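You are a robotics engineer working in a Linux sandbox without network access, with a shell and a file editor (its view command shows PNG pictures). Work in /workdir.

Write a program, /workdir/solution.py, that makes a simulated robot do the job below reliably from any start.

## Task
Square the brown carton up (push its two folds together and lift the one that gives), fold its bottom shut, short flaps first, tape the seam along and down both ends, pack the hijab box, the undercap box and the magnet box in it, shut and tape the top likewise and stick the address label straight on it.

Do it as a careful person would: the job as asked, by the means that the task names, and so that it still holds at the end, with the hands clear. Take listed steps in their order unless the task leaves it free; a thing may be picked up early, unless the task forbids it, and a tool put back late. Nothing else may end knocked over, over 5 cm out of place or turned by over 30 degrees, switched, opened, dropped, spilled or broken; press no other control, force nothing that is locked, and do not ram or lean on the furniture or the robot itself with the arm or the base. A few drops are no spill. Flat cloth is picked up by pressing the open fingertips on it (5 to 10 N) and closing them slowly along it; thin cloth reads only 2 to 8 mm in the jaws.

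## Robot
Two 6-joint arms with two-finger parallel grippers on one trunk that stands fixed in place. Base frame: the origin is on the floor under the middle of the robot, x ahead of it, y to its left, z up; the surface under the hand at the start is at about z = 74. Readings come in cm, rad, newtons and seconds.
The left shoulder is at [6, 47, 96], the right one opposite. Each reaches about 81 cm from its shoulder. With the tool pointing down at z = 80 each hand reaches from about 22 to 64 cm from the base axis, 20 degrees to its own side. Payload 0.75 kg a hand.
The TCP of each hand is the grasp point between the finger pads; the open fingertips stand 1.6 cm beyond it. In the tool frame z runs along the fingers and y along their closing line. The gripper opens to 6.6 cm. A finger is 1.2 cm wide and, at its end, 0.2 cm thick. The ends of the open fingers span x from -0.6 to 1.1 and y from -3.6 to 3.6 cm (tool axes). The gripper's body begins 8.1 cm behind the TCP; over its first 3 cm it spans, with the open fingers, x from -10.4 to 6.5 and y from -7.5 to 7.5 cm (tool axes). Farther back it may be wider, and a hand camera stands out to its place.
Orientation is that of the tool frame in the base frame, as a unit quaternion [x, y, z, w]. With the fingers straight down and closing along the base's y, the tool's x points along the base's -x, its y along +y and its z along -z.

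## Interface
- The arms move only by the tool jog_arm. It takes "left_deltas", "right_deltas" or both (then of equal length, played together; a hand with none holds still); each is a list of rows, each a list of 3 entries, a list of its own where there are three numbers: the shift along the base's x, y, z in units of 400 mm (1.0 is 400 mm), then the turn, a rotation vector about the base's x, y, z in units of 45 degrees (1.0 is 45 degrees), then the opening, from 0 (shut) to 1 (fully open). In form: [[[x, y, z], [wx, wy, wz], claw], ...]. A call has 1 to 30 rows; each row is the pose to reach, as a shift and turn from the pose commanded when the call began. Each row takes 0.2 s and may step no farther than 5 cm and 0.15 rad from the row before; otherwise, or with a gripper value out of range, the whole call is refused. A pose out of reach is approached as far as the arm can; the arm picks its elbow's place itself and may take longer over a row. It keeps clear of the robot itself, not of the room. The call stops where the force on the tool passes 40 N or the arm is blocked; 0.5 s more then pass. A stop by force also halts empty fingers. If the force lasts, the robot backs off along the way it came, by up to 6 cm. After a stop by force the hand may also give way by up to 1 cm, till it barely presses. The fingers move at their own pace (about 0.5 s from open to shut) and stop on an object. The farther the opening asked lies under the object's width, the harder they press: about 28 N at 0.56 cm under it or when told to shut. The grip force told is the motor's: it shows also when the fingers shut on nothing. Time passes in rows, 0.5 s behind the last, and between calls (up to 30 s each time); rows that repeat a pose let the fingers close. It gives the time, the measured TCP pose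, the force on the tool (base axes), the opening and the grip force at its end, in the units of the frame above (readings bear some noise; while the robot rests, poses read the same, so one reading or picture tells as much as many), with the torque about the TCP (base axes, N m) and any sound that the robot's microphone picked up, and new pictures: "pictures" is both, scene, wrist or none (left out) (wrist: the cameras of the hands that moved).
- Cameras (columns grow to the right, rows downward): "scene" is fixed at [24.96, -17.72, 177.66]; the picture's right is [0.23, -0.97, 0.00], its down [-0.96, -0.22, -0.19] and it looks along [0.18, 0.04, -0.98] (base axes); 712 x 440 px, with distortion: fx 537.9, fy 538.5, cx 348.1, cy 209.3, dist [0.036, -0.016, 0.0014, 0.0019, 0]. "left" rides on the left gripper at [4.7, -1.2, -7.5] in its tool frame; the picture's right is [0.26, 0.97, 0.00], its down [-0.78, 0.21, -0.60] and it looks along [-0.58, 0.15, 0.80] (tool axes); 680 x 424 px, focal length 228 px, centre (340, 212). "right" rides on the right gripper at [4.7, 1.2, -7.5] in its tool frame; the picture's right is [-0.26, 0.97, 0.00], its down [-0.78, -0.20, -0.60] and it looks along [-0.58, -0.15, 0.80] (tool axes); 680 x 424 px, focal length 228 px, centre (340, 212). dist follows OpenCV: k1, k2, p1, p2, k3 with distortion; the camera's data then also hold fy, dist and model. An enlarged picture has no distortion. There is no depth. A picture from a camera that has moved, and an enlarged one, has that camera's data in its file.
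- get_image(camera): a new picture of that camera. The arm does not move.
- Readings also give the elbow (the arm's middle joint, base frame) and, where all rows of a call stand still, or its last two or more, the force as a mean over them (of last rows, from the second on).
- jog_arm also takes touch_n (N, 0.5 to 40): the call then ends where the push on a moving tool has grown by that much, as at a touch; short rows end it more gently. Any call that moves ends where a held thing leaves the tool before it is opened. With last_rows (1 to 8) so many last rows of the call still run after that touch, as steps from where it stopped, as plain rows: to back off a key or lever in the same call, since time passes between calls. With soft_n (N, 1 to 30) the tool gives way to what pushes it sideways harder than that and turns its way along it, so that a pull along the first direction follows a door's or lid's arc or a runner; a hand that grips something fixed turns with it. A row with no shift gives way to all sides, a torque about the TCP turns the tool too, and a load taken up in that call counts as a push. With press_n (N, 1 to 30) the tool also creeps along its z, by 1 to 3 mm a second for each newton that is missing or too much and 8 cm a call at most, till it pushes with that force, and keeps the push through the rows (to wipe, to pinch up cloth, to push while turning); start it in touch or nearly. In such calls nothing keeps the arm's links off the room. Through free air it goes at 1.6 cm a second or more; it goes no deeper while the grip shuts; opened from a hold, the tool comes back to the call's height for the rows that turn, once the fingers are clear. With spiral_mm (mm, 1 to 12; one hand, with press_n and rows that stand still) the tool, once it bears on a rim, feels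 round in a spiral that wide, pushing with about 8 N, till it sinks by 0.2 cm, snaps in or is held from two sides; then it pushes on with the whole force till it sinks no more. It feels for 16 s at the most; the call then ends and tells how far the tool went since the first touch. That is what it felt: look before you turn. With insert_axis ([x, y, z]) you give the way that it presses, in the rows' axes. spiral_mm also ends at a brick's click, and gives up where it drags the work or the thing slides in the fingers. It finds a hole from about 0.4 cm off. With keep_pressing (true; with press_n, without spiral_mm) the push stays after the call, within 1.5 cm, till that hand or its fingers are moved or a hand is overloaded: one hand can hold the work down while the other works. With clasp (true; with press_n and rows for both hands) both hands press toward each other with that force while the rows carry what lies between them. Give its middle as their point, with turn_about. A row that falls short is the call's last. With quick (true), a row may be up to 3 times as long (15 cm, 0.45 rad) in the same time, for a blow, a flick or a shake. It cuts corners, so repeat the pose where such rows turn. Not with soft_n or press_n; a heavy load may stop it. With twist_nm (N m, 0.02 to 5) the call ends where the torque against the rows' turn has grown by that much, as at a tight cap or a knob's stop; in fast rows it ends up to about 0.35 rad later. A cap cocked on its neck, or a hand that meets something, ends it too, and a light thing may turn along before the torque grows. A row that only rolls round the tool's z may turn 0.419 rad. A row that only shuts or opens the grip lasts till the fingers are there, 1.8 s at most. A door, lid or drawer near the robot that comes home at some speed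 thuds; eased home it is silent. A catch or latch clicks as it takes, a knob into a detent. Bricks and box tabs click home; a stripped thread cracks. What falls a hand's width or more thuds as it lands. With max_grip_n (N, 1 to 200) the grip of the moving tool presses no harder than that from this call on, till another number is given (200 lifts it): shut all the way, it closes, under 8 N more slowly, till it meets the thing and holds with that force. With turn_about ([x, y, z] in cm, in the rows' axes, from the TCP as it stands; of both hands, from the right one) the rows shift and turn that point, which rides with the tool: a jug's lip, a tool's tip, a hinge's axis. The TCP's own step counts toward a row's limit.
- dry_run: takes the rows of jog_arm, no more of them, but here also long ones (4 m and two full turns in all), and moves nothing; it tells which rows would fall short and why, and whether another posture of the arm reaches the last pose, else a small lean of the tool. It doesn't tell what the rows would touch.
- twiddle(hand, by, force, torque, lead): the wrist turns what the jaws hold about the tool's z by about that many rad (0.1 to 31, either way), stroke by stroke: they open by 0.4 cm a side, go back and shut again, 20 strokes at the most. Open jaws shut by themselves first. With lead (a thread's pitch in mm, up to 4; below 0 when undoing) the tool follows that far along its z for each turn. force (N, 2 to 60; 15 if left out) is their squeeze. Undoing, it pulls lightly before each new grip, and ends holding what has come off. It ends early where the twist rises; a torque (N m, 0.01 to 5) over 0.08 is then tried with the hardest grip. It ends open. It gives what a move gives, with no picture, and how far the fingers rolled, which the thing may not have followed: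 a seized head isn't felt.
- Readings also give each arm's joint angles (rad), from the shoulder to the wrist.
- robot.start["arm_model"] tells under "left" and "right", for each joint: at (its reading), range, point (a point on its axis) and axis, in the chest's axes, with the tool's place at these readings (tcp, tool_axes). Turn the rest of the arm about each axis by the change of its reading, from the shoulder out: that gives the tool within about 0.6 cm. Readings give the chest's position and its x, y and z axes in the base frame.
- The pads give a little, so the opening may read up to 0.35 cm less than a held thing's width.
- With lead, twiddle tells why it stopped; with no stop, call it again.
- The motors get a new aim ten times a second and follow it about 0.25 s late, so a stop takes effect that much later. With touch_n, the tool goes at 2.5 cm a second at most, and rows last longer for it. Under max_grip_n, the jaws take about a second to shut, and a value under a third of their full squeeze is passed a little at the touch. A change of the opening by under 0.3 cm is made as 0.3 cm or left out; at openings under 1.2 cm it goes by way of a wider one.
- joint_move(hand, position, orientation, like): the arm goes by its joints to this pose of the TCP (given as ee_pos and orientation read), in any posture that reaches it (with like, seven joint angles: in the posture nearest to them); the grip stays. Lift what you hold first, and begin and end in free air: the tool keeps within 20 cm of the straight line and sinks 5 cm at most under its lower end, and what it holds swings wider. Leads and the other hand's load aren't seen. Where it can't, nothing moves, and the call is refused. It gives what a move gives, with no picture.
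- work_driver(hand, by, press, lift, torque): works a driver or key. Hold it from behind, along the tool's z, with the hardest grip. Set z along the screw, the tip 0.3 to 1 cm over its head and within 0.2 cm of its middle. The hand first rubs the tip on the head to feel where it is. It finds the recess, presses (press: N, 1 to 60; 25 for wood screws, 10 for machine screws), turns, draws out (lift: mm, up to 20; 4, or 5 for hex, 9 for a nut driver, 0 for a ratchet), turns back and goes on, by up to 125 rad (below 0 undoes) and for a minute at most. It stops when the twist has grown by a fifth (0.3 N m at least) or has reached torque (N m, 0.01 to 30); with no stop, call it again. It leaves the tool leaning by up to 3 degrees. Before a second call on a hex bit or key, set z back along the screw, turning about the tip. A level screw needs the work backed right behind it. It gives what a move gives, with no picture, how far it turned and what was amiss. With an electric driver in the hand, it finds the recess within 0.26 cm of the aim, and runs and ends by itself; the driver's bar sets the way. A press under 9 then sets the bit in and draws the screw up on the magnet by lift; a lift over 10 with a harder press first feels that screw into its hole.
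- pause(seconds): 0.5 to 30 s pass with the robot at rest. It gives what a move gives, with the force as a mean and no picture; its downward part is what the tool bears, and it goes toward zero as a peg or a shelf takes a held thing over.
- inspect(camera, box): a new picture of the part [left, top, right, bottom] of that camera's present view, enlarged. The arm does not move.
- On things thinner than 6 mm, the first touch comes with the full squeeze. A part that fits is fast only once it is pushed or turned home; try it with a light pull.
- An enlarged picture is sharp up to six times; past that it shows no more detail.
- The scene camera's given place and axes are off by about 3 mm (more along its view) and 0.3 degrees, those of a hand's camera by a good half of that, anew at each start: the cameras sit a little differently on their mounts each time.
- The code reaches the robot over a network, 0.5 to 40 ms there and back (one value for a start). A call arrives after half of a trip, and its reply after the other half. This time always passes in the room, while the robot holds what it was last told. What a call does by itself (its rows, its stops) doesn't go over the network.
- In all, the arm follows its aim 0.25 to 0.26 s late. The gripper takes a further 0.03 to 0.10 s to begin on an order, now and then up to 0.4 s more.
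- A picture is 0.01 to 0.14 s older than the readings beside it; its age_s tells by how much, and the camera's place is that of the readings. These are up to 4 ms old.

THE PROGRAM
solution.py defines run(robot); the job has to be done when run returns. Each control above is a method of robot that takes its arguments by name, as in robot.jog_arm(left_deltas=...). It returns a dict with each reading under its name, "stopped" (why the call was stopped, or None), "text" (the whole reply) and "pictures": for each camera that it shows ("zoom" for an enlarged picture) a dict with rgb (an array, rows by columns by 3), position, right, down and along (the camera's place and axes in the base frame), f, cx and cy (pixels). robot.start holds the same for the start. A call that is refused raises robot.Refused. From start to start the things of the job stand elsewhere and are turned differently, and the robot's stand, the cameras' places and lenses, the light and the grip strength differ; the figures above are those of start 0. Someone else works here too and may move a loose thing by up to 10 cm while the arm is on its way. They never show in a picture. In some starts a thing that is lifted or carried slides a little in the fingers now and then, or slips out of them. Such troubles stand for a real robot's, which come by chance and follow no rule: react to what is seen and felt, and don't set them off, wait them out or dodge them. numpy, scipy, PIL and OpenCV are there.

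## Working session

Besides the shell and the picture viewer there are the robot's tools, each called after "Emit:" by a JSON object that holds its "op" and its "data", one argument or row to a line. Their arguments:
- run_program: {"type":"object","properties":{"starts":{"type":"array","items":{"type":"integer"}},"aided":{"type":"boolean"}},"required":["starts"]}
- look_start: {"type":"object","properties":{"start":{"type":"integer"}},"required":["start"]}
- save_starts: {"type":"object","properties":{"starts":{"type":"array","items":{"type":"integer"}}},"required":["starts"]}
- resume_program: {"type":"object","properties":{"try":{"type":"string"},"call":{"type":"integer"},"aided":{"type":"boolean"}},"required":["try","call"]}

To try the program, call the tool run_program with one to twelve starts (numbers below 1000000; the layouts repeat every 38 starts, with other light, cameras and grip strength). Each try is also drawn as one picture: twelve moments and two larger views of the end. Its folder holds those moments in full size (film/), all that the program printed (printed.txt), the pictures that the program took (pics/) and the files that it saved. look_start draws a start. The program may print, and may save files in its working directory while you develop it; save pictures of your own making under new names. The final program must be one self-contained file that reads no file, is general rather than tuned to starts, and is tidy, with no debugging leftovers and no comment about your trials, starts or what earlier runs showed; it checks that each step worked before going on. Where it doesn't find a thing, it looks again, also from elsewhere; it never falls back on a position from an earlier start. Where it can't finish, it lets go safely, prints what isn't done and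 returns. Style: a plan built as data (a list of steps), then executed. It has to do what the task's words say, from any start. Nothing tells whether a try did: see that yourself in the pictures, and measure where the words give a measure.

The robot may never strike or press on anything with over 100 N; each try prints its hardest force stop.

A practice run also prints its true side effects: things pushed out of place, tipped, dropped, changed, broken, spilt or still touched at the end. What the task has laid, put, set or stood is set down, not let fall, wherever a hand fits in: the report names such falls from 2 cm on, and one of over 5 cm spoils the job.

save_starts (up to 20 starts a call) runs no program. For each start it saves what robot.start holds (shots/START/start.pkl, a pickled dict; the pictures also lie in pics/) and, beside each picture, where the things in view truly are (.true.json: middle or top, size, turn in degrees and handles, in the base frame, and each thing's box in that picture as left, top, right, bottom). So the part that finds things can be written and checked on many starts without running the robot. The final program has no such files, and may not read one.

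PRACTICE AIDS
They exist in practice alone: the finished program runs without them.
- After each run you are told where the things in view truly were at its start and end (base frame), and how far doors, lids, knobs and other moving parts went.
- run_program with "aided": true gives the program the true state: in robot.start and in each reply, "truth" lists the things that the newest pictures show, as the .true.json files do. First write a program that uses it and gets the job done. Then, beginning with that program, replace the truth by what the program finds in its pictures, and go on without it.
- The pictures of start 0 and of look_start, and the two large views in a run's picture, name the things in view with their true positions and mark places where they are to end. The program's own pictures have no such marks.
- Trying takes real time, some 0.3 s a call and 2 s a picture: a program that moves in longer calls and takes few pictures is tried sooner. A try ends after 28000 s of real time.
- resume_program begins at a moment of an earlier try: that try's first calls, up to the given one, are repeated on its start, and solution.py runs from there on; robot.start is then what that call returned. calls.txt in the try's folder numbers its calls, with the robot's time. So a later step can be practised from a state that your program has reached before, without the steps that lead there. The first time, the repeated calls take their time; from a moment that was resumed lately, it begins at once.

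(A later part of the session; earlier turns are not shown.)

```bash
cd /workdir; wc src/*.py; cat src/60_tape.py
```

```text
   119    355   3083 src/10_geometry.py
   478   2667  21828 src/20_arms.py
   259   1562  12436 src/30_sight.py
   173   1123   7870 src/35_things.py
   294   1586  13804 src/40_job.py
   487   2691  21770 src/50_carton.py
   318   1657  13657 src/60_tape.py
   150    877   7743 src/70_parking.py
   179    891   7305 src/75_boxes.py
   125    618   5230 src/80_label.py
    78    328   2937 src/90_plan.py
  2660  14355 117663 total
# --------------------------------------------------------------------------------------------
# Taping
# --------------------------------------------------------------------------------------------

GUN_HANDLE = vec(-3.4, -1.8, GUN_MIDDLE - 0.3)
GUN_WEIGHT = 4.5
GUN_EXTENT = np.array([(along, across, up) for up in (0, 2 * GUN_MIDDLE) for along, across in
                       ((-15.5, -1.8), (-9, -1.8), (0, 5), (8, 5.5), (16, 0), (16, -6.5), (8, -6.5))])
ROLLER_RADIUS = 1.2
TAPE_WIDTH, TAIL = 4.8, 5.0

# The degrees by which the handle has twisted for each cm that it has forced the fingers apart.
PRYING = 50


def planned_hold(job):
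    """The right hand's pose in the gun's axes. Its lean keeps the wrist bent at the carton's height."""
    return Pose(GUN_HANDLE, lean(X, 7 if job.rim == UPRIGHT else -1, 180))


def gun_grasp(place, hold):
    """The right hand on the lying gun's handle, turned a little if its wrist needs that."""
    def pose(twist):
        return Pose(place.world(hold.p), turn(Z, twist) @ place.axes @ hold.R)

    return max(map(pose, (0, 3.5, -3.5, 7, -7)),
               key=lambda pose: min(0.0, best_posture('right', [moved(pose, 8 * Z), pose])[1]))


def holds_gun(job):
    return 1.5 < job.right.opening < 4.0


def note_gun_hold(job, hold):
    job.gun_hold = hold
    roller, centre, extent = ((points - hold.p) @ hold.R for points in
                              (GUN_ROLLER, vec(2, 0, GUN_MIDDLE), GUN_EXTENT))
    job.right.carry(roller, GUN_WEIGHT, centre, extent)


def gun_sits_well(job, slide=1.3, droop=10):
    """Looks how the gun sits between the fingers. Tells whether it can be worked with like that."""
    planned = planned_hold(job)
    hold = job.seen_hold(job.right, planned, lying_gun(), DEEP_RED, 4.5, 45)
    hold = moved(hold, 0.5 * Z) if hold else job.gun_hold
    along, _, out = hold.p - planned.p
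    log('   gun hold', hold is not job.gun_hold, rnd(hold.p - planned.p), rnd(np.degrees(rotvec(hold.R @ planned.R.T))[1]), job.right.opening)
    well = abs(along) < 2 and out < slide and norm(rotvec(hold.R @ planned.R.T)) < math.radians(droop)
    if not well or job.right.pose.R[2, 2] < -0.7:
        note_gun_hold(job, hold)
    return well and holds_gun(job)


def take_gun(job):
    body, arm = job.body, job.right
    for _ in range(5):
        find_gun(job)
        grasp = gun_grasp(job.gun, planned_hold(job))
        body.reach(arm, moved(grasp, 14 * Z)._replace(grip=0.9), grasp)
        body.shift(arm, -7 * Z)
        body.settle(arm)
        seen = fit_gun(job.wrist_view(arm), job.gun, 2, 6)
        if seen and seen.near(job.gun, 1.5, 5, 360):
            body.go(arm, grasp, speed=1.5)
            body.settle(arm)
            body.go(arm, Pose(grip=0), hold=7, max_grip_n=200)
            note_gun_hold(job, planned_hold(job))
            job.gun_home = job.gun_home or job.gun
            body.shift(arm, 4 * Z, speed=1, hold=3, may_stop=True)
            if gun_sits_well(job):
                body.shift(arm, 18 * Z - 6 * X, speed=2)
                return
            lower_gun(job, grasp)
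        else:
            body.shift(arm, 10 * Z)
    raise Trouble('the tape gun does not come up')


def lower_gun(job, grasp):
    """Lowers the gun until the table bears it, lets go and takes the hand away."""
    body, arm = job.body, job.right
    arm.point = arm.centre
    for height in np.arange(3, -2, -0.6):
        body.go(arm, moved(grasp, height * Z), speed=0.7, may_stop=True)
        if arm.lag()[2] < -0.5:
            break
    arm.empty()
    job.gun_hold = None
    body.go(arm, arm.pose, Pose(grip=0.9), hold=2)
    body.go(arm, moved(arm.goal, -8 * arm.goal.R[:, 2]), moved(arm.goal, 20 * Z))


def put_gun_back(job):
    """Lays the gun down where it was taken from."""
    body, arm, grasp = job.body, job.right, gun_grasp(job.gun_home, planned_hold(job))
    body.reach(arm, moved(grasp, 20 * Z - 6 * X), grasp)
    gun_sits_well(job)
    grasp = gun_grasp(job.gun_home, job.gun_hold)
    body.go(arm, moved(grasp, 14 * Z), moved(grasp, 4.5 * Z), speed=2)
    body.settle(arm)
    job.gun = job.gun_home
    lower_gun(job, grasp)


def tidy_gun_away(job):
    """Sees to it that the gun lies where it was taken from."""
    for _ in range(3):
        find_gun(job)
        if job.gun.near(job.gun_home, 3, 15, 360):
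            job.gun_home = None
            return
        take_gun(job)
        put_gun_back(job)
    raise Trouble('the tape gun is not back in its place')


class Roller:
    """The gun's roller, feeling its way over the carton.

    Points are in the carton's axes, from the middle of its top.
    """

    def __init__(self, job):
        self.job, self.arm, self.place, self.top = job, job.right, job.carton, job.rim + 0.2
        self.handle, self.cuts = self.arm.opening, 0
        self.take_face(X, 4.5)

    def take_face(self, normal, force):
        """Sets the face to roll on next, and the force to do that with."""
        self.normal, self.wanted, self.push, self.lead = normal, force, force - 1, ZERO

    def pose(self, tilt, point, push=ZERO):
        """The pose that puts the roller at a point, with the gun upright and its top tilted ahead."""
        place = self.place
        axes = turn(place.n, -tilt) @ np.column_stack([-Z, place.u, -place.n])
        return self.arm.at(place.world(point + self.top * Z), axes @ self.job.gun_hold.R, 0,
                           place.axes @ push)

    def force(self):
        return self.arm.force(free=self.place.n) @ self.place.axes

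    def pried(self):
        """By what angle the load has twisted the handle between the fingers."""
        return PRYING * max(0.0, self.arm.opening - self.handle)

    def at(self):
        return self.place.local(self.arm.place()) - self.top * Z

    def learn(self, error):
        """Notes that the roller is farther than it was taken to be by that much."""
        self.arm.point = self.arm.point + self.place.axes @ error @ self.arm.pose.R

    def go(self, tilt, point, push=ZERO):
        self.job.body.go(self.arm, self.pose(tilt, point + self.lead, push), speed=1.2, spin=0.06)
        self.cuts += self.job.body.heard.count('snap')
        if not holds_gun(self.job):
            raise Trouble('the tape gun has slipped out of the fingers')
        return point - self.at()

    def hover(self, tilt, point):
        """Comes to a point in the air, against the pull of the tape."""
        for _ in range(4):
            off = self.go(tilt, point)
            self.lead = np.clip(self.lead + 0.8 * off, -2.5, 2.5)
            if norm(off) < 0.5:
                return

    def sight(self):
        """Learns where the roller is from the tape that runs to it, as the scene camera shows it."""
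        along, across, up = self.at()
        guess = self.place.shifted(along, across)
        band = slab((-ROLLER_RADIUS, 3.5), (-TAPE_WIDTH / 2, TAPE_WIDTH / 2), self.top + up + 0.8)
        rims = [band[[0, 1]], band[[2, 3]], band[[3, 0]]]
        seen, score = Edges(self.job.zoom(guess.at(2, 0, self.top), 9)).fit(rims, guess, 3.5, 9)
        log('   sight score', round(score, 2), rnd(guess.local(seen.at())), round(seen.yaw - guess.yaw, 1))
        if score > 0.4:
            self.learn(guess.local(seen.at()))

    def press(self, tilt, point):
        """Rolls to a point on the face, and presses on it as hard as the fingers allow."""
        normal, ahead, cuts = self.normal, np.cross(self.normal, Y), self.cuts
        self.lead = self.lead - (self.lead @ normal) * normal
        for _ in range(5):
            off, force = self.go(tilt, point, -self.push * normal), self.force() @ normal
            deep, give = off @ normal, self.arm.give(self.place.axes @ normal)
            self.lead = np.clip(self.lead + 0.6 * (off - deep * normal), -2.5, 2.5)
            self.lead -= min(0.0, self.lead @ ahead) * ahead
            bears = force > 0.45 * self.wanted or self.pried() > 1 and normal[0]
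            if self.cuts > cuts:
                return
            if not bears:
                self.learn(0.6 * normal)
                continue
            missing = min(self.wanted - force, (8 - self.pried()) / 2.5)
            self.learn(np.clip(deep, -0.6, 0.6) * normal)
            self.push = float(np.clip(self.push + missing - np.clip(deep, -0.6, 0.6) / give,
                                      0.7 * self.wanted, 1.5 * self.wanted))
            if missing < 0.25 * self.wanted and norm(off) < 1.2:
                return
        if not bears:
            raise Trouble('the tape gun does not bear on the carton')
        if norm(off) > 2.5:
            raise Trouble('the tape gun is caught on the carton')


def easiest(hand, options):
    """The first of these paths that an arm follows easily, or else the easiest."""
    return max(options, key=lambda path: min(0.05, best_posture(hand, path)[1]))


def holding_paths(place, top):
    """The left hand's ways onto both long flaps near their end, and from there onto the far one."""
    def path(first, second):
        both, far = place.at(-6.5, 0, top), place.at(-3, 5.9, top)
        ahead, aside = lean(place.u, first), lean(heading(place.yaw - 55), second)
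        return [tip_at(both + 12 * Z - 3 * place.u, ahead, 1), tip_at(both, ahead, 1),
                tip_at(both + 5 * Z - 3 * place.u, ahead, 0),
                tip_at(far + 5 * Z - 6 * place.u + 2 * place.n, aside, 0), tip_at(far, aside, 0)]

    return easiest('left', [path(*tilts) for tilts in ((45, 50), (30, 35), (30, 25), (20, 20))])


def press_down(job, arm, pose, force):
    job.body.go(arm, moved(pose, 1.5 * Z)._replace(push=-4 * Z), speed=1.5)
    job.body.go(arm, pose._replace(push=-force * Z), speed=1)


def run_tape(job):
    """Holds the long flaps shut and draws one strip up one end, along the seam and down the other."""
    body, left, right, roller = job.body, job.left, job.right, Roller(job)
    holding, out = holding_paths(job.carton, roller.top), END + ROLLER_RADIUS
    body.reach(left, *holding)
    confirm_carton(job)
    body.go(left, moved(holding[1], 7.5 * Z))
    body.settle(left)
    press_down(job, left, holding[1], 10)
    body.reach(right, *(roller.pose(tilt, vec(along, 0, up)) for tilt, along, up in (
        (-32, out + 4, 8), (-32, out, -TAIL), (3, 8, 1.2), (3, -9, 1.2), (56, -out, 1.2), (32, -out, -TAIL))))
    if not gun_sits_well(job, 2.2, 14):
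        raise Trouble('the tape gun has slid in the fingers')
    roller.hover(-32, vec(out + 3, 0, 1))
    roller.sight()
    roller.hover(-32, vec(out + 2.2, 0, -TAIL))
    for up in (-TAIL, -3.2, -1.4):
        roller.press(-32, vec(out, 0, up))
    roller.take_face(Z, 8.5)
    roller.go(-28, vec(out + 0.3, 0, 2.6))
    roller.hover(0, vec(END - 3, 0, 2.6))
    for along in (END - 3, 5.5, 2.8):
        roller.press(3, vec(along, 0, ROLLER_RADIUS))
    body.go(left, moved(holding[1], Z)._replace(push=ZERO), *holding[2:4], moved(holding[4], 3 * Z))
    body.settle(left)
    press_down(job, left, holding[4], 10)
    for along in np.linspace(0, 2.2 - END, 4):
        roller.press(3, vec(along, 0, ROLLER_RADIUS))
    roller.take_face(-X, 4.8)
    roller.go(10, vec(1.2 - END, 0, 2.8))
    roller.go(50, vec(-out - 0.8, 0, 2))
    roller.hover(56, vec(-out - 0.9, 0, -2.1))
    cuts = roller.cuts
    for tilt, up in ((56, -2.1), (54, -3.3), (46, -4.2), (39, -4.8), (33, -5.4), (28, -6)):
        roller.press(tilt, vec(-out, 0, up))
        if roller.cuts > cuts:
            break
    roller.go(tilt, vec(-out - 2.5, 0, up))
    body.shift(right, 14 * Z, speed=2)
    body.go(left, moved(holding[4], Z)._replace(push=ZERO), moved(holding[3], 4 * Z))
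    job.stand_clear(arms=[left])
    job.flaps = SHUT


def taped_share(view, place, line, beside):
    """The share of a line along which tape is seen, as far as beside to either side of it."""
    def colours(across):
        points = place.world(line + across * Y)
        return np.stack([view.sample(view.log[..., channel], points) for channel in range(3)], axis=1)

    def covered(side):
        middle, bare = colours(side * beside), colours(side * 5.5)
        return (np.linalg.norm(middle - bare, axis=1) > 0.08) & (middle[:, 0] > bare[:, 0] - 0.3)

    log('   tape', [''.join('.#'[int(c)] for c in covered(side)) for side in (1, -1)])
    return min(covered(side).mean() for side in (1, -1))


def tape_down_ends(job):
    """Looks at both end walls with the hands' cameras. Tells whether tape runs down them."""
    place = job.carton

    def looking(side):
        ways = [heading(bearing(side * place.u) + swing) for swing in (0, 20, -20, 40, -40)]
        return easiest('left' if side > 0 else 'right', [
            [tip_at(place.at(-side * END, 0, job.rim + 5) - 7 * way, lean(way, 30), 1)] for way in ways])[0]

    job.body.travel([each_side(job, looking)])
    job.body.settle(job.left, job.right)
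    return all(taped_share(job.wrist_view(arm), place,
                           np.linspace((along, 0, job.rim - 1.2), (along, 0, job.rim - 4), 10), 0) > 0.65
               for arm, along in ((job.left, -END), (job.right, END)))


def is_taped(job):
    find_carton(job)
    seam = np.linspace((1 - END, 0, job.rim + 0.2), (END - 1, 0, job.rim + 0.2), 22)
    view = job.zoom(job.carton.at(up=job.rim), 15)
    return taped_share(view, job.carton, seam, 0.8) > 0.9 and tape_down_ends(job)


def tape_seam(job):
    if job.flaps == SHUT and is_taped(job):
        return
    job.flaps = AJAR
    shift_carton(job, working_place(job), 2, 3)
    take_gun(job)
    run_tape(job)
    put_gun_back(job)
    if not is_taped(job):
        raise Trouble('the tape does not cover the seam and both ends')
```

```bash
cd /workdir; cat src/10_geometry.py src/20_arms.py
```

```text
"""Makes up a carton, packs three boxes in it, tapes it shut and labels it.

The job is the list PLAN at the end of this file. Lengths are in cm, forces in newtons, and
angles in degrees except for joint angles. Everything is in the robot's base frame.
"""
import copy
import itertools
import math
import re
from collections import namedtuple
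from functools import partial

import cv2
import numpy as np
from scipy import ndimage, spatial
from scipy.spatial.transform import Rotation

# --------------------------------------------------------------------------------------------
# Geometry
# --------------------------------------------------------------------------------------------

X, Y, Z = np.eye(3)
ZERO = np.zeros(3)
TABLE = 74.0


class Trouble(Exception):
    """A step did not go as planned."""


def vec(*values):
    return np.array(values, float)


def norm(v):
    return float(np.linalg.norm(v))


def unit(v):
    return np.asarray(v, float) / norm(v)


def sin_cos(degrees):
    return math.sin(math.radians(degrees)), math.cos(math.radians(degrees))


def heading(degrees):
    sin, cos = sin_cos(degrees)
    return vec(cos, sin, 0)


def bearing(v):
    return math.degrees(math.atan2(v[1], v[0]))


def wrap(angle, period=360):
    return (angle + period / 2) % period - period / 2


def matrix(rotation_vector):
    return Rotation.from_rotvec(rotation_vector).as_matrix()


def rotvec(R):
    return Rotation.from_matrix(R).as_rotvec()


def turn(axis, degrees):
    return matrix(unit(axis) * math.radians(degrees))


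def lean(direction, tilt, roll=0):
    """Tool axes with the fingers tilted from straight down toward a level direction.

    Without roll the fingers close across that direction and the camera hangs below them.
    """
    sin, cos = sin_cos(tilt)
    z, y = sin * direction - cos * Z, np.cross(Z, direction)
    return np.column_stack([np.cross(y, z), y, z]) @ turn(Z, roll)


class Place(namedtuple('Place', 'x y yaw')):
    """Where a thing stands on the table. Its length lies along u, and n points across it."""

    @property
    def u(self):
        return heading(self.yaw)

    @property
    def n(self):
        return heading(self.yaw + 90)

    @property
    def axes(self):
        return np.column_stack([self.u, self.n, Z])

    def at(self, along=0.0, across=0.0, up=0.0):
        return vec(self.x, self.y, TABLE) + self.axes @ (along, across, up)

    def world(self, points):
        return self.at() + np.asarray(points) @ self.axes.T

    def local(self, points):
        return (np.asarray(points) - self.at()) @ self.axes

    def shifted(self, along=0.0, across=0.0):
        return Place(*self.at(along, across)[:2], self.yaw)

    def both_ways(self):
        return [self, self._replace(yaw=wrap(self.yaw + 180))]

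    def toward(self, other, share):
        return Place(*(a + (b - a) * share for a, b in zip(self, other)))

    def near(self, other, distance, angle, period=180):
        return (norm(self.at() - other.at()) <= distance
                and abs(wrap(self.yaw - other.yaw, period)) <= angle)


# --------------------------------------------------------------------------------------------
# The arms
# --------------------------------------------------------------------------------------------

TIP = 1.6
OPENING = 6.6
SHOULDER = {'left': vec(6, 47, 96), 'right': vec(6, -47, 96)}
MIRROR = {'left': -1, 'right': 1}
UPPER_ARM, FOREARM, WRIST_TO_TCP = vec(6, 0, 30), 30.0, 20.0
ARM_LENGTH = norm(UPPER_ARM) + FOREARM
JOINT_LOW = vec(-3.05, -1.81, 0.035, -3.05, -1.83, -3.05)
JOINT_HIGH = vec(3.05, 1.22, 3.10, 3.05, 2.19, 3.05)
WRIST_BEND = 4
FOLDED, FOLDED_LOW = vec(0.1, -0.35, 2.0), vec(0.15, -0.1, 2.25)
RAISED = vec(-0.35, 1.3)

# The joints are soft: their stiffness (N cm/rad), how far friction and gravity leave them behind
# their command (rad), and how uncertain the torques are that follow from this (N cm).
STIFFNESS = vec(6000, 26500, 22700, 1200, 4000, 1000)
DRAG = vec(2.2, 10, 6, 3.5, 4, 3) / 1000
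SAG = vec(0.5, -6, -3.5, 0, 0, 0) / 1000
TORQUE_NOISE = vec(15, 250, 140, 6, 15, 5)

# A pose of the TCP, the opening (0 to 1) and the force to exert there. None keeps what was.
Pose = namedtuple('Pose', 'p R grip push', defaults=(None,) * 4)


def tip_at(point, R, grip=None, push=None):
    return Pose(point - TIP * R[:, 2], R, grip, push)


def moved(pose, shift):
    return pose._replace(p=pose.p + shift)


def about_z(angle):
    sin, cos = math.sin(angle), math.cos(angle)
    return np.array([[cos, -sin, 0], [sin, cos, 0], [0, 0, 1]])


def about_y(angle):
    sin, cos = math.sin(angle), math.cos(angle)
    return np.array([[cos, 0, sin], [0, 1, 0], [-sin, 0, cos]])


def chain(hand, q):
    """The TCP's pose at these joint angles, with each joint's axis and a point on it."""
    side, shoulder = MIRROR[hand], SHOULDER[hand]
    base = about_z(side * q[0])
    elbow = shoulder + base @ about_y(q[1]) @ UPPER_ARM
    forearm = base @ about_y(q[1] + q[2])
    wrist = elbow + FOREARM * forearm[:, 2]
    rolled = forearm @ about_z(side * q[3])
    R = rolled @ about_y(q[4]) @ about_z(side * q[5])
    axes = [side * Z, base[:, 1], base[:, 1], side * forearm[:, 2], rolled[:, 1], side * R[:, 2]]
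    points = [shoulder, shoulder, elbow, wrist, wrist, wrist]
    return Pose(wrist + WRIST_TO_TCP * R[:, 2], R), np.array(axes), np.array(points)


def jacobian(hand, q, point=ZERO):
    """How a point of the tool (tool axes) moves and turns with the joints."""
    pose, axes, points = chain(hand, q)
    return np.vstack([np.cross(axes, pose.p + pose.R @ point - points).T, axes.T])


def slack(hand, pose):
    """How much farther the arm could stretch at this pose."""
    return ARM_LENGTH - norm(pose.p - WRIST_TO_TCP * pose.R[:, 2] - SHOULDER[hand])


def within_reach(hand, pose, spare):
    """The pose, drawn toward the shoulder if the arm could not stretch that much farther."""
    inward = unit(SHOULDER[hand] - pose.p + WRIST_TO_TCP * pose.R[:, 2])
    return moved(pose, max(0.0, spare - slack(hand, pose)) * inward)


def postures(hand, pose):
    """The joint angles for a pose, with the wrist bent one way and the other."""
    wrist = pose.p - WRIST_TO_TCP * pose.R[:, 2] - SHOULDER[hand]
    upper, crook = norm(UPPER_ARM), math.atan2(UPPER_ARM[0], UPPER_ARM[2])
    swing, side = math.atan2(wrist[1], wrist[0]), MIRROR[hand]
    bend = math.acos(min(1.0, (wrist @ wrist - upper ** 2 - FOREARM ** 2) / (2 * upper * FOREARM)))
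    lift = (math.atan2(norm(wrist[:2]), wrist[2]) - crook
            - math.atan2(FOREARM * math.sin(bend), upper + FOREARM * math.cos(bend)))
    M = (about_z(swing) @ about_y(lift + bend + crook)).T @ pose.R
    roll, spin = math.atan2(M[1, 2], M[0, 2]), math.atan2(M[2, 1], -M[2, 0])
    pitch = math.acos(min(1.0, max(-1.0, M[2, 2])))
    return [vec(side * swing, lift, bend + crook, side * wrap(roll + half, math.tau), sign * pitch,
                side * wrap(spin + half, math.tau)) for sign, half in ((1, 0), (-1, math.pi))]


def posture_near(hand, pose, near):
    options = postures(hand, pose)
    for q in options:
        q[3::2] = near[3::2] + wrap(q[3::2] - near[3::2], math.tau)
    return min(options, key=lambda q: np.abs(q - near).sum())


def blend(a, b, share):
    R = matrix(share * rotvec(b.R @ a.R.T)) @ a.R
    push = None if a.push is None or b.push is None else a.push + share * (b.push - a.push)
    return Pose(a.p + share * (b.p - a.p), R, b.grip, push)


def steps_between(a, b, length, angle):
    return max(1, math.ceil(max(norm(b.p - a.p) / length, norm(rotvec(b.R @ a.R.T)) / angle) - 1e-6))


def best_posture(hand, path):
    """The posture to begin a path in, and how easily the arm follows it (over 0 if it can)."""
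    poses = [path[0]]
    for a, b in zip(path, path[1:]):
        count = steps_between(a, b, 6, 0.2)
        poses += [blend(a, b, (i + 1) / count) for i in range(count)]
    reach = (min(slack(hand, pose) for pose in poses) - 3.5) / 10
    options = []
    for first in postures(hand, path[0]):
        Q = np.array(list(itertools.accumulate(poses, lambda q, pose: posture_near(hand, pose, q),
                                               initial=first)))
        margin = min((Q - JOINT_LOW).min(), (JOINT_HIGH - Q).min(),
                     (Q[:, WRIST_BEND] * np.sign(first[WRIST_BEND])).min() - 0.1) - 0.08
        options.append((min(margin, 0.4) - 0.04 * np.abs(Q[:, 3]).mean(), margin, first))
    _, margin, first = max(options, key=lambda option: option[0])
    return first, min(reach, margin)


class Arm:
    """One arm: where it is meant to be, what it is told, and where it is."""

    def __init__(self, hand, reading):
        self.hand, self.offsets = hand, np.zeros(6)
        self.empty()
        self.relax()
        self.read(reading)
        self.restart(min(1.0, self.opening / OPENING))

    def empty(self):
        self.carry(TIP * Z, 0.0, ZERO, np.zeros((0, 3)))

    def carry(self, point, weight, centre, extent):
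        """Notes the held thing: where it works, its weight and centre, and its outer points."""
        self.point, self.weight, self.centre, self.extent = point, weight, centre, extent

    def read(self, reading):
        self.reported = Pose(vec(*reading[self.hand + '_ee_pos']),
                             Rotation.from_quat(reading[self.hand + '_orientation']).as_matrix())
        self.motors = posture_near(self.hand, self.reported,
                                   np.delete(reading[self.hand + '_joint angles'], 2))
        self.opening = reading[self.hand + '_opening']

    @property
    def joints(self):
        return self.motors + self.offsets

    @property
    def pose(self):
        return chain(self.hand, self.joints)[0]

    def restart(self, grip):
        """Takes the measured pose as the commanded one, as the robot does after a stop."""
        self.told, self.goal = self.reported, self.pose._replace(grip=grip, push=ZERO)
        self.q, self.drag = self.joints, np.zeros(6)

    def relax(self):
        """Forgets the corrections that were made to the commands."""
        self.bias, self.trim = SAG, np.zeros(6)

    def _holding_torque(self, q):
        return self.weight * jacobian(self.hand, q, self.centre)[2]

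    def aim(self, goal):
        """The command that brings the soft arm to a goal and makes it push there."""
        q = posture_near(self.hand, goal, self.q)
        self.drag = np.clip(self.drag + (q - self.q) / 0.003, -1, 1)
        self.q, self.goal = q, goal
        torque = goal.push @ jacobian(self.hand, q, self.point)[:3] + self._holding_torque(q)
        lead = DRAG * (1 + self.weight / 12) * self.drag + self.bias + torque / STIFFNESS
        motors = chain(self.hand, q - self.offsets)[0]
        lead = self.trim + jacobian(self.hand, q - self.offsets) @ lead
        return within_reach(self.hand, Pose(motors.p + lead[:3], matrix(lead[3:]) @ motors.R, goal.grip), 2)

    def at(self, place, R, grip=None, push=None):
        """The pose that puts the working point at a place."""
        return Pose(place - R @ self.point, R, grip, push)

    def place(self):
        """Where the working point is."""
        return self.pose.p + self.pose.R @ self.point

    def lag(self):
        """How far the working point is short of its goal."""
        return self.goal.p + self.goal.R @ self.point - self.place()

    def correct(self):
        """Takes up what the arm falls short by in free air."""
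        shift = np.clip(self.goal.p - self.pose.p, -1.5, 1.5)
        twist = np.clip(rotvec(self.goal.R @ self.pose.R.T), -0.06, 0.06)
        self.trim = self.trim + 0.8 * np.r_[shift, twist]

    def force(self, free=None):
        """The force on the working point, from how far the joints yield.

        free is a direction in which the force is known to be small.
        """
        q, told = self.joints, posture_near(self.hand, self.told, self.motors)
        yielded = self.motors - told + SAG + DRAG * self.drag
        torque = (STIFFNESS * yielded + self._holding_torque(q)) / TORQUE_NOISE
        lever = jacobian(self.hand, q, self.point)[:3].T / TORQUE_NOISE[:, None]
        if free is not None:
            lever, torque = np.vstack([lever, free / 1.5]), np.r_[torque, 0]
        return np.linalg.lstsq(lever, torque, rcond=None)[0]

    def give(self, direction):
        """How far the working point yields to one newton."""
        lever = direction @ jacobian(self.hand, self.q, self.point)[:3]
        return float((lever ** 2 / STIFFNESS).sum())


def hand_points(grip):
    """Points on the outside of a hand (tool axes): fingers, rail, camera, bracket and wrist."""
    half = grip * OPENING / 2
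    points = [(x * (0.6 + 0.34 * back), y * min(half + 0.2 + 0.5 * back, 6.5), TIP - back)
              for back in (0, 1.2, 2.5, 4, 6.5) for x in (-1, 0, 1) for y in (-1, 1)]
    points += [(x, y, z) for x in (-2, 2) for y in (-7.5, -4, 0, 4, 7.5) for z in (-8.1, -11.1)]
    points += [(x, y, z) for x in (-10.4, -7) for y in (-2.2, 2.2) for z in (-8.1, -12)]
    points += [(6.5, y, z) for y in (-2.5, 0, 2.5) for z in (-6.8, -9.5)]
    points += [(x, y, z) for x in (-3.5, 3.5) for y in (-3.5, 3.5) for z in (-15, -19, -23)]
    return np.array(points, float)


def outer_points(pose, extent=np.zeros((0, 3))):
    return pose.p + np.vstack([hand_points(pose.grip), extent]) @ pose.R.T


def sweep(hand, start, end, lift):
    """Poses along a straight line of the joints, with the arm raised in between."""
    shares = np.linspace(0, 1, 8 + math.ceil(np.abs(end - start).sum() / 0.02))[:, None]
    line = start + shares * (end - start)
    line[:, 1:3] += lift * np.clip(5 * np.minimum(shares, 1 - shares), 0, 1) * (RAISED - line[:, 1:3])
    poses = [chain(hand, q)[0] for q in line]
    kept = poses[:1]
    for pose, following in zip(poses[1:], poses[2:]):
        if steps_between(kept[-1], following, 4.4, 0.135) > 1:
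            kept.append(pose)
    return kept[1:] + poses[-1:]


def flipping_posture(arm, rolls):
    """Where an arm bends its wrist over. A heavy thing hangs straight down there, near the table."""
    side = np.sign(arm.q[WRIST_BEND])
    if arm.weight > 2:
        return np.r_[FOLDED_LOW, 0, 0.15 * side, 0]
    return np.r_[FOLDED, rolls[3], 0.3 * side, rolls[5]]


class Body:
    """Both arms, moved together."""

    def __init__(self, robot, room):
        self.robot, self.room = robot, room
        self.left, self.right = self.arms = Arm('left', robot.start), Arm('right', robot.start)
        self.heard = ''

    def _take(self, reading):
        self.heard += ''.join(line for line in reading['text'].splitlines() if line.startswith('heard'))
        for arm in self.arms:
            arm.read(reading)

    def _jog(self, commands, goals, options):
        """Plays the commands for these goals. Gives the goals to go on with, and why they stopped."""
        rows = {arm.hand + '_deltas': [[((c.p - arm.told.p) / 40).tolist(),
                                        (rotvec(c.R @ arm.told.R.T) / (math.pi / 4)).tolist(),
                                        float(np.clip(c.grip, 0, 1))] for c in path]
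                for arm, path in commands.items()}
        reading = self.robot.jog_arm(**rows, **options)
        self._take(reading)
        for arm, path in commands.items():
            arm.told = path[-1]
        if reading['stopped']:
            for arm in self.arms:
                arm.restart(arm.goal.grip)
            lost = re.search(r'row (\d+) \((\w+) hand\): the held thing left', reading['stopped'])
            if lost and not len(getattr(self, lost[2]).extent):
                # The open fingers have only come off something that they touched.
                return goals[int(lost[1]) - 1:], None
            return [], reading['stopped']
        short = re.search(r'out of reach.*?row (\d+)(?:.*?short by ([\d.]+) cm and ([\d.]+) rad)?', reading['text'])
        if not short:
            return [], None
        for arm, goal in goals[int(short[1]) - 1].items():
            arm.told = arm.aim(goal._replace(p=arm.pose.p, R=arm.pose.R))
        slight = short[2] and float(short[2]) < 1 and float(short[3]) < 0.08
        return goals[int(short[1]):], None if slight else 'a pose was out of reach'

    def move(self, waypoints, speed=4.0, spin=0.12, hold=0, may_stop=False, **options):
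        """Follows straight lines through waypoints, each a pose for every arm that moves.

        speed and spin are cm and rad to a row. Tells whether the arms got to the end.
        """
        arms = list(waypoints[0])
        last, goals = {arm: arm.goal for arm in arms}, []
        for waypoint in waypoints:
            full = {arm: Pose(*(old if new is None else new
                                for old, new in zip(last[arm], waypoint[arm]))) for arm in arms}
            count = max(max(steps_between(last[arm], full[arm], speed, spin),
                            math.ceil(norm(full[arm].push - last[arm].push) / 2.5)) for arm in arms)
            goals += [{arm: blend(last[arm], full[arm], (i + 1) / count) for arm in arms}
                      for i in range(count)]
            last = full
        goals += [last] * hold
        self.heard = ''
        while goals:
            commands, rows = {arm: [arm.told] for arm in arms}, []
            while goals and len(rows) < 25 and all(
                    norm(rotvec(goals[0][arm].R @ arm.told.R.T)) < 2.7 for arm in arms):
                aims = {arm: arm.aim(goal) for arm, goal in goals[0].items()}
                count = max(steps_between(commands[arm][-1], aims[arm], 4.9, 0.148) for arm in arms)
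                rows += [goals.pop(0)] * count
                for arm, path in commands.items():
                    path += [blend(path[-1], aims[arm], (i + 1) / count) for i in range(count)]
            left_over, why = self._jog({arm: path[1:] for arm, path in commands.items()}, rows, options)
            if why and may_stop:
                return False
            if why:
                raise Trouble(f'the arm stopped ({why})')
            goals = left_over + goals
        return True

    def go(self, arm, *poses, **options):
        return self.move([{arm: pose} for pose in poses], **options)

    def shift(self, arm, by, **options):
        return self.go(arm, Pose(arm.goal.p + by), **options)

    def wait(self, seconds):
        self._take(self.robot.pause(seconds=seconds))

    def settle(self, *arms, times=1):
        """Brings arms that are in free air onto their goals."""
        for _ in range(times):
            for arm in arms:
                arm.correct()
            self.move([{arm: Pose() for arm in arms}])
        for arm in arms:
            arm.correct()

    def touch_down(self, arms, depth, step):
        """Lowers the hands step by step, each until it bears on something."""
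        for _ in range(round(depth / step)):
            free = [arm for arm in arms if arm.lag()[2] > -0.38]
            if free:
                self.move([{arm: Pose(arm.goal.p - step * Z) for arm in free}])

    def level(self, arm, tolerance=0.06):
        """Works the arm through its friction to just the height of its goal."""
        for _ in range(8):
            short = arm.goal.p[2] - arm.pose.p[2]
            if abs(short) < tolerance:
                return
            change = np.r_[np.linalg.solve(jacobian(arm.hand, arm.q)[:3, :3], short * Z), ZERO]
            reverses = (change * arm.drag < 0) & (np.abs(change) > 0.001)
            arm.drag = np.where(reverses, np.sign(change) / 2, arm.drag)
            arm.bias = arm.bias + change
            self.go(arm, Pose())

    def flip_wrist(self, arm):
        """Bends a nearly straight wrist over to its other side, which jogging cannot do."""
        q = arm.q - arm.offsets
        q[WRIST_BEND] *= -1
        pose = chain(arm.hand, q)[0]
        reading = self.robot.joint_move(hand=arm.hand, position=pose.p.tolist(),
                                        orientation=Rotation.from_matrix(pose.R).as_quat().tolist(),
                                        like=np.insert(q, 2, 0).tolist())
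        self._take(reading)
        arm.restart(arm.goal.grip)
        if reading['stopped']:
            raise Trouble(f"the arm stopped ({reading['stopped']})")
        arm.told = pose

    def _route(self, arm, end, grip):
        """The lowest sweep to a posture that keeps the hand and its load clear of the room."""
        def clearance(pose):
            points = outer_points(pose._replace(grip=grip), arm.extent)
            return min(self.room.clearance(points), points[:, 2].min() - TABLE)

        wanted = np.clip(0.8 * min(clearance(arm.goal), clearance(chain(arm.hand, end)[0])), 1, 3)
        routes = []
        for lift in (0, 0.15, 0.3, 0.5, 0.8):
            poses = sweep(arm.hand, arm.q, end, lift)
            lacking = sum(max(0.0, wanted - clearance(pose)) for pose in poses)
            routes.append((lacking + lift, poses))
            if not lacking:
                break
        return [pose._replace(grip=grip, push=ZERO) for pose in min(routes, key=lambda r: r[0])[1]]

    def _sweep(self, ends, grips):
        routes = {arm: self._route(arm, end, grips[arm]) for arm, end in ends.items()}
        for arm in ends:
            arm.relax()
        self.move([{arm: route[min(i, len(route) - 1)] for arm, route in routes.items()}
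                   for i in range(max(map(len, routes.values())))], speed=4.5, spin=0.14)

    def travel(self, waypoints):
        """Swings the arms through free air to the first waypoint, in postures that suit them all."""
        ends, grips, folded = {}, {}, {}
        for arm, first in waypoints[0].items():
            ends[arm], ease = best_posture(arm.hand, [waypoint[arm] for waypoint in waypoints])
            if ease < -0.2:
                raise Trouble(f'the {arm.hand} arm cannot reach that')
            grips[arm] = arm.goal.grip if first.grip is None else first.grip
            bend = arm.q[WRIST_BEND]
            if bend * ends[arm][WRIST_BEND] < 0:
                folded[arm] = flipping_posture(arm, ends[arm] if bend > 0 else arm.q)
        if folded:
            self._sweep(folded, grips)
        for arm in folded:
            self.flip_wrist(arm)
        self._sweep(ends, grips)
        for arm, end in ends.items():
            if np.abs(arm.joints - end).max() > 0.5:
                raise Trouble(f'the {arm.hand} arm took another posture')
            arm.correct()

    def reach(self, arm, *poses):
        self.travel([{arm: pose} for pose in poses])


Block = namedtuple('Block', 'place length width height')


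def block_distance(block, points):
    local = block.place.local(points)
    beyond = np.stack([np.abs(local[..., 0]) - block.length / 2,
                       np.abs(local[..., 1]) - block.width / 2, local[..., 2] - block.height], -1)
    return np.linalg.norm(np.maximum(beyond, 0), axis=-1) + np.minimum(beyond.max(axis=-1), 0)


class Room:
    """What stands in the hands' way: known things as blocks, and other clutter as maps."""

    CORNER, CELLS, CELL = vec(15, -85), (150, 300), 0.5
    LOW, TALL = 4.5, 30.0
    UNSEEN = {'unseen near': Block(Place(55, 0, 0), 60, 180, 9.5),
              'unseen far': Block(Place(75, 0, 0), 28, 180, TALL)}

    def __init__(self):
        self.blocks = {'platform': Block(Place(0, 0, 0), 42, 140, 10.5), **self.UNSEEN}
        self.edge = 25.0
        self.clutter, self.free = {}, np.zeros(self.CELLS)

    def cells(self):
        index = np.moveaxis(np.indices(self.CELLS), 0, -1)
        return np.dstack([self.CORNER + self.CELL * index, np.full(self.CELLS, TABLE)])

    def chart(self, low, tall, free):
        """Takes the cells that hold low or tall clutter, and those that are free."""
        self.clutter = {height: self.CELL * ndimage.distance_transform_edt(~mask)
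                        for height, mask in ((self.LOW, low), (self.TALL, tall)) if mask.any()}
        self.free = self.CELL * ndimage.distance_transform_edt(free)

    def _read(self, chart, points):
        index = np.moveaxis((points[..., :2] - self.CORNER) / self.CELL, -1, 0)
        return ndimage.map_coordinates(chart, index, order=1, mode='nearest')

    def elbow_room(self, points):
        """How far points lie inside the free part of the table."""
        return self._read(self.free, points)

    def distances(self, points, without=()):
        """How far points are from everything on the table but the things named."""
        found = [np.hypot(self._read(chart, points), np.maximum(points[..., 2] - TABLE - height, 0))
                 for height, chart in self.clutter.items()]
        found += [block_distance(block, points) for name, block in self.blocks.items()
                  if name not in without]
        return np.min(found, axis=0)

    def clearance(self, points, without=()):
        return float(self.distances(points, without).min())
```

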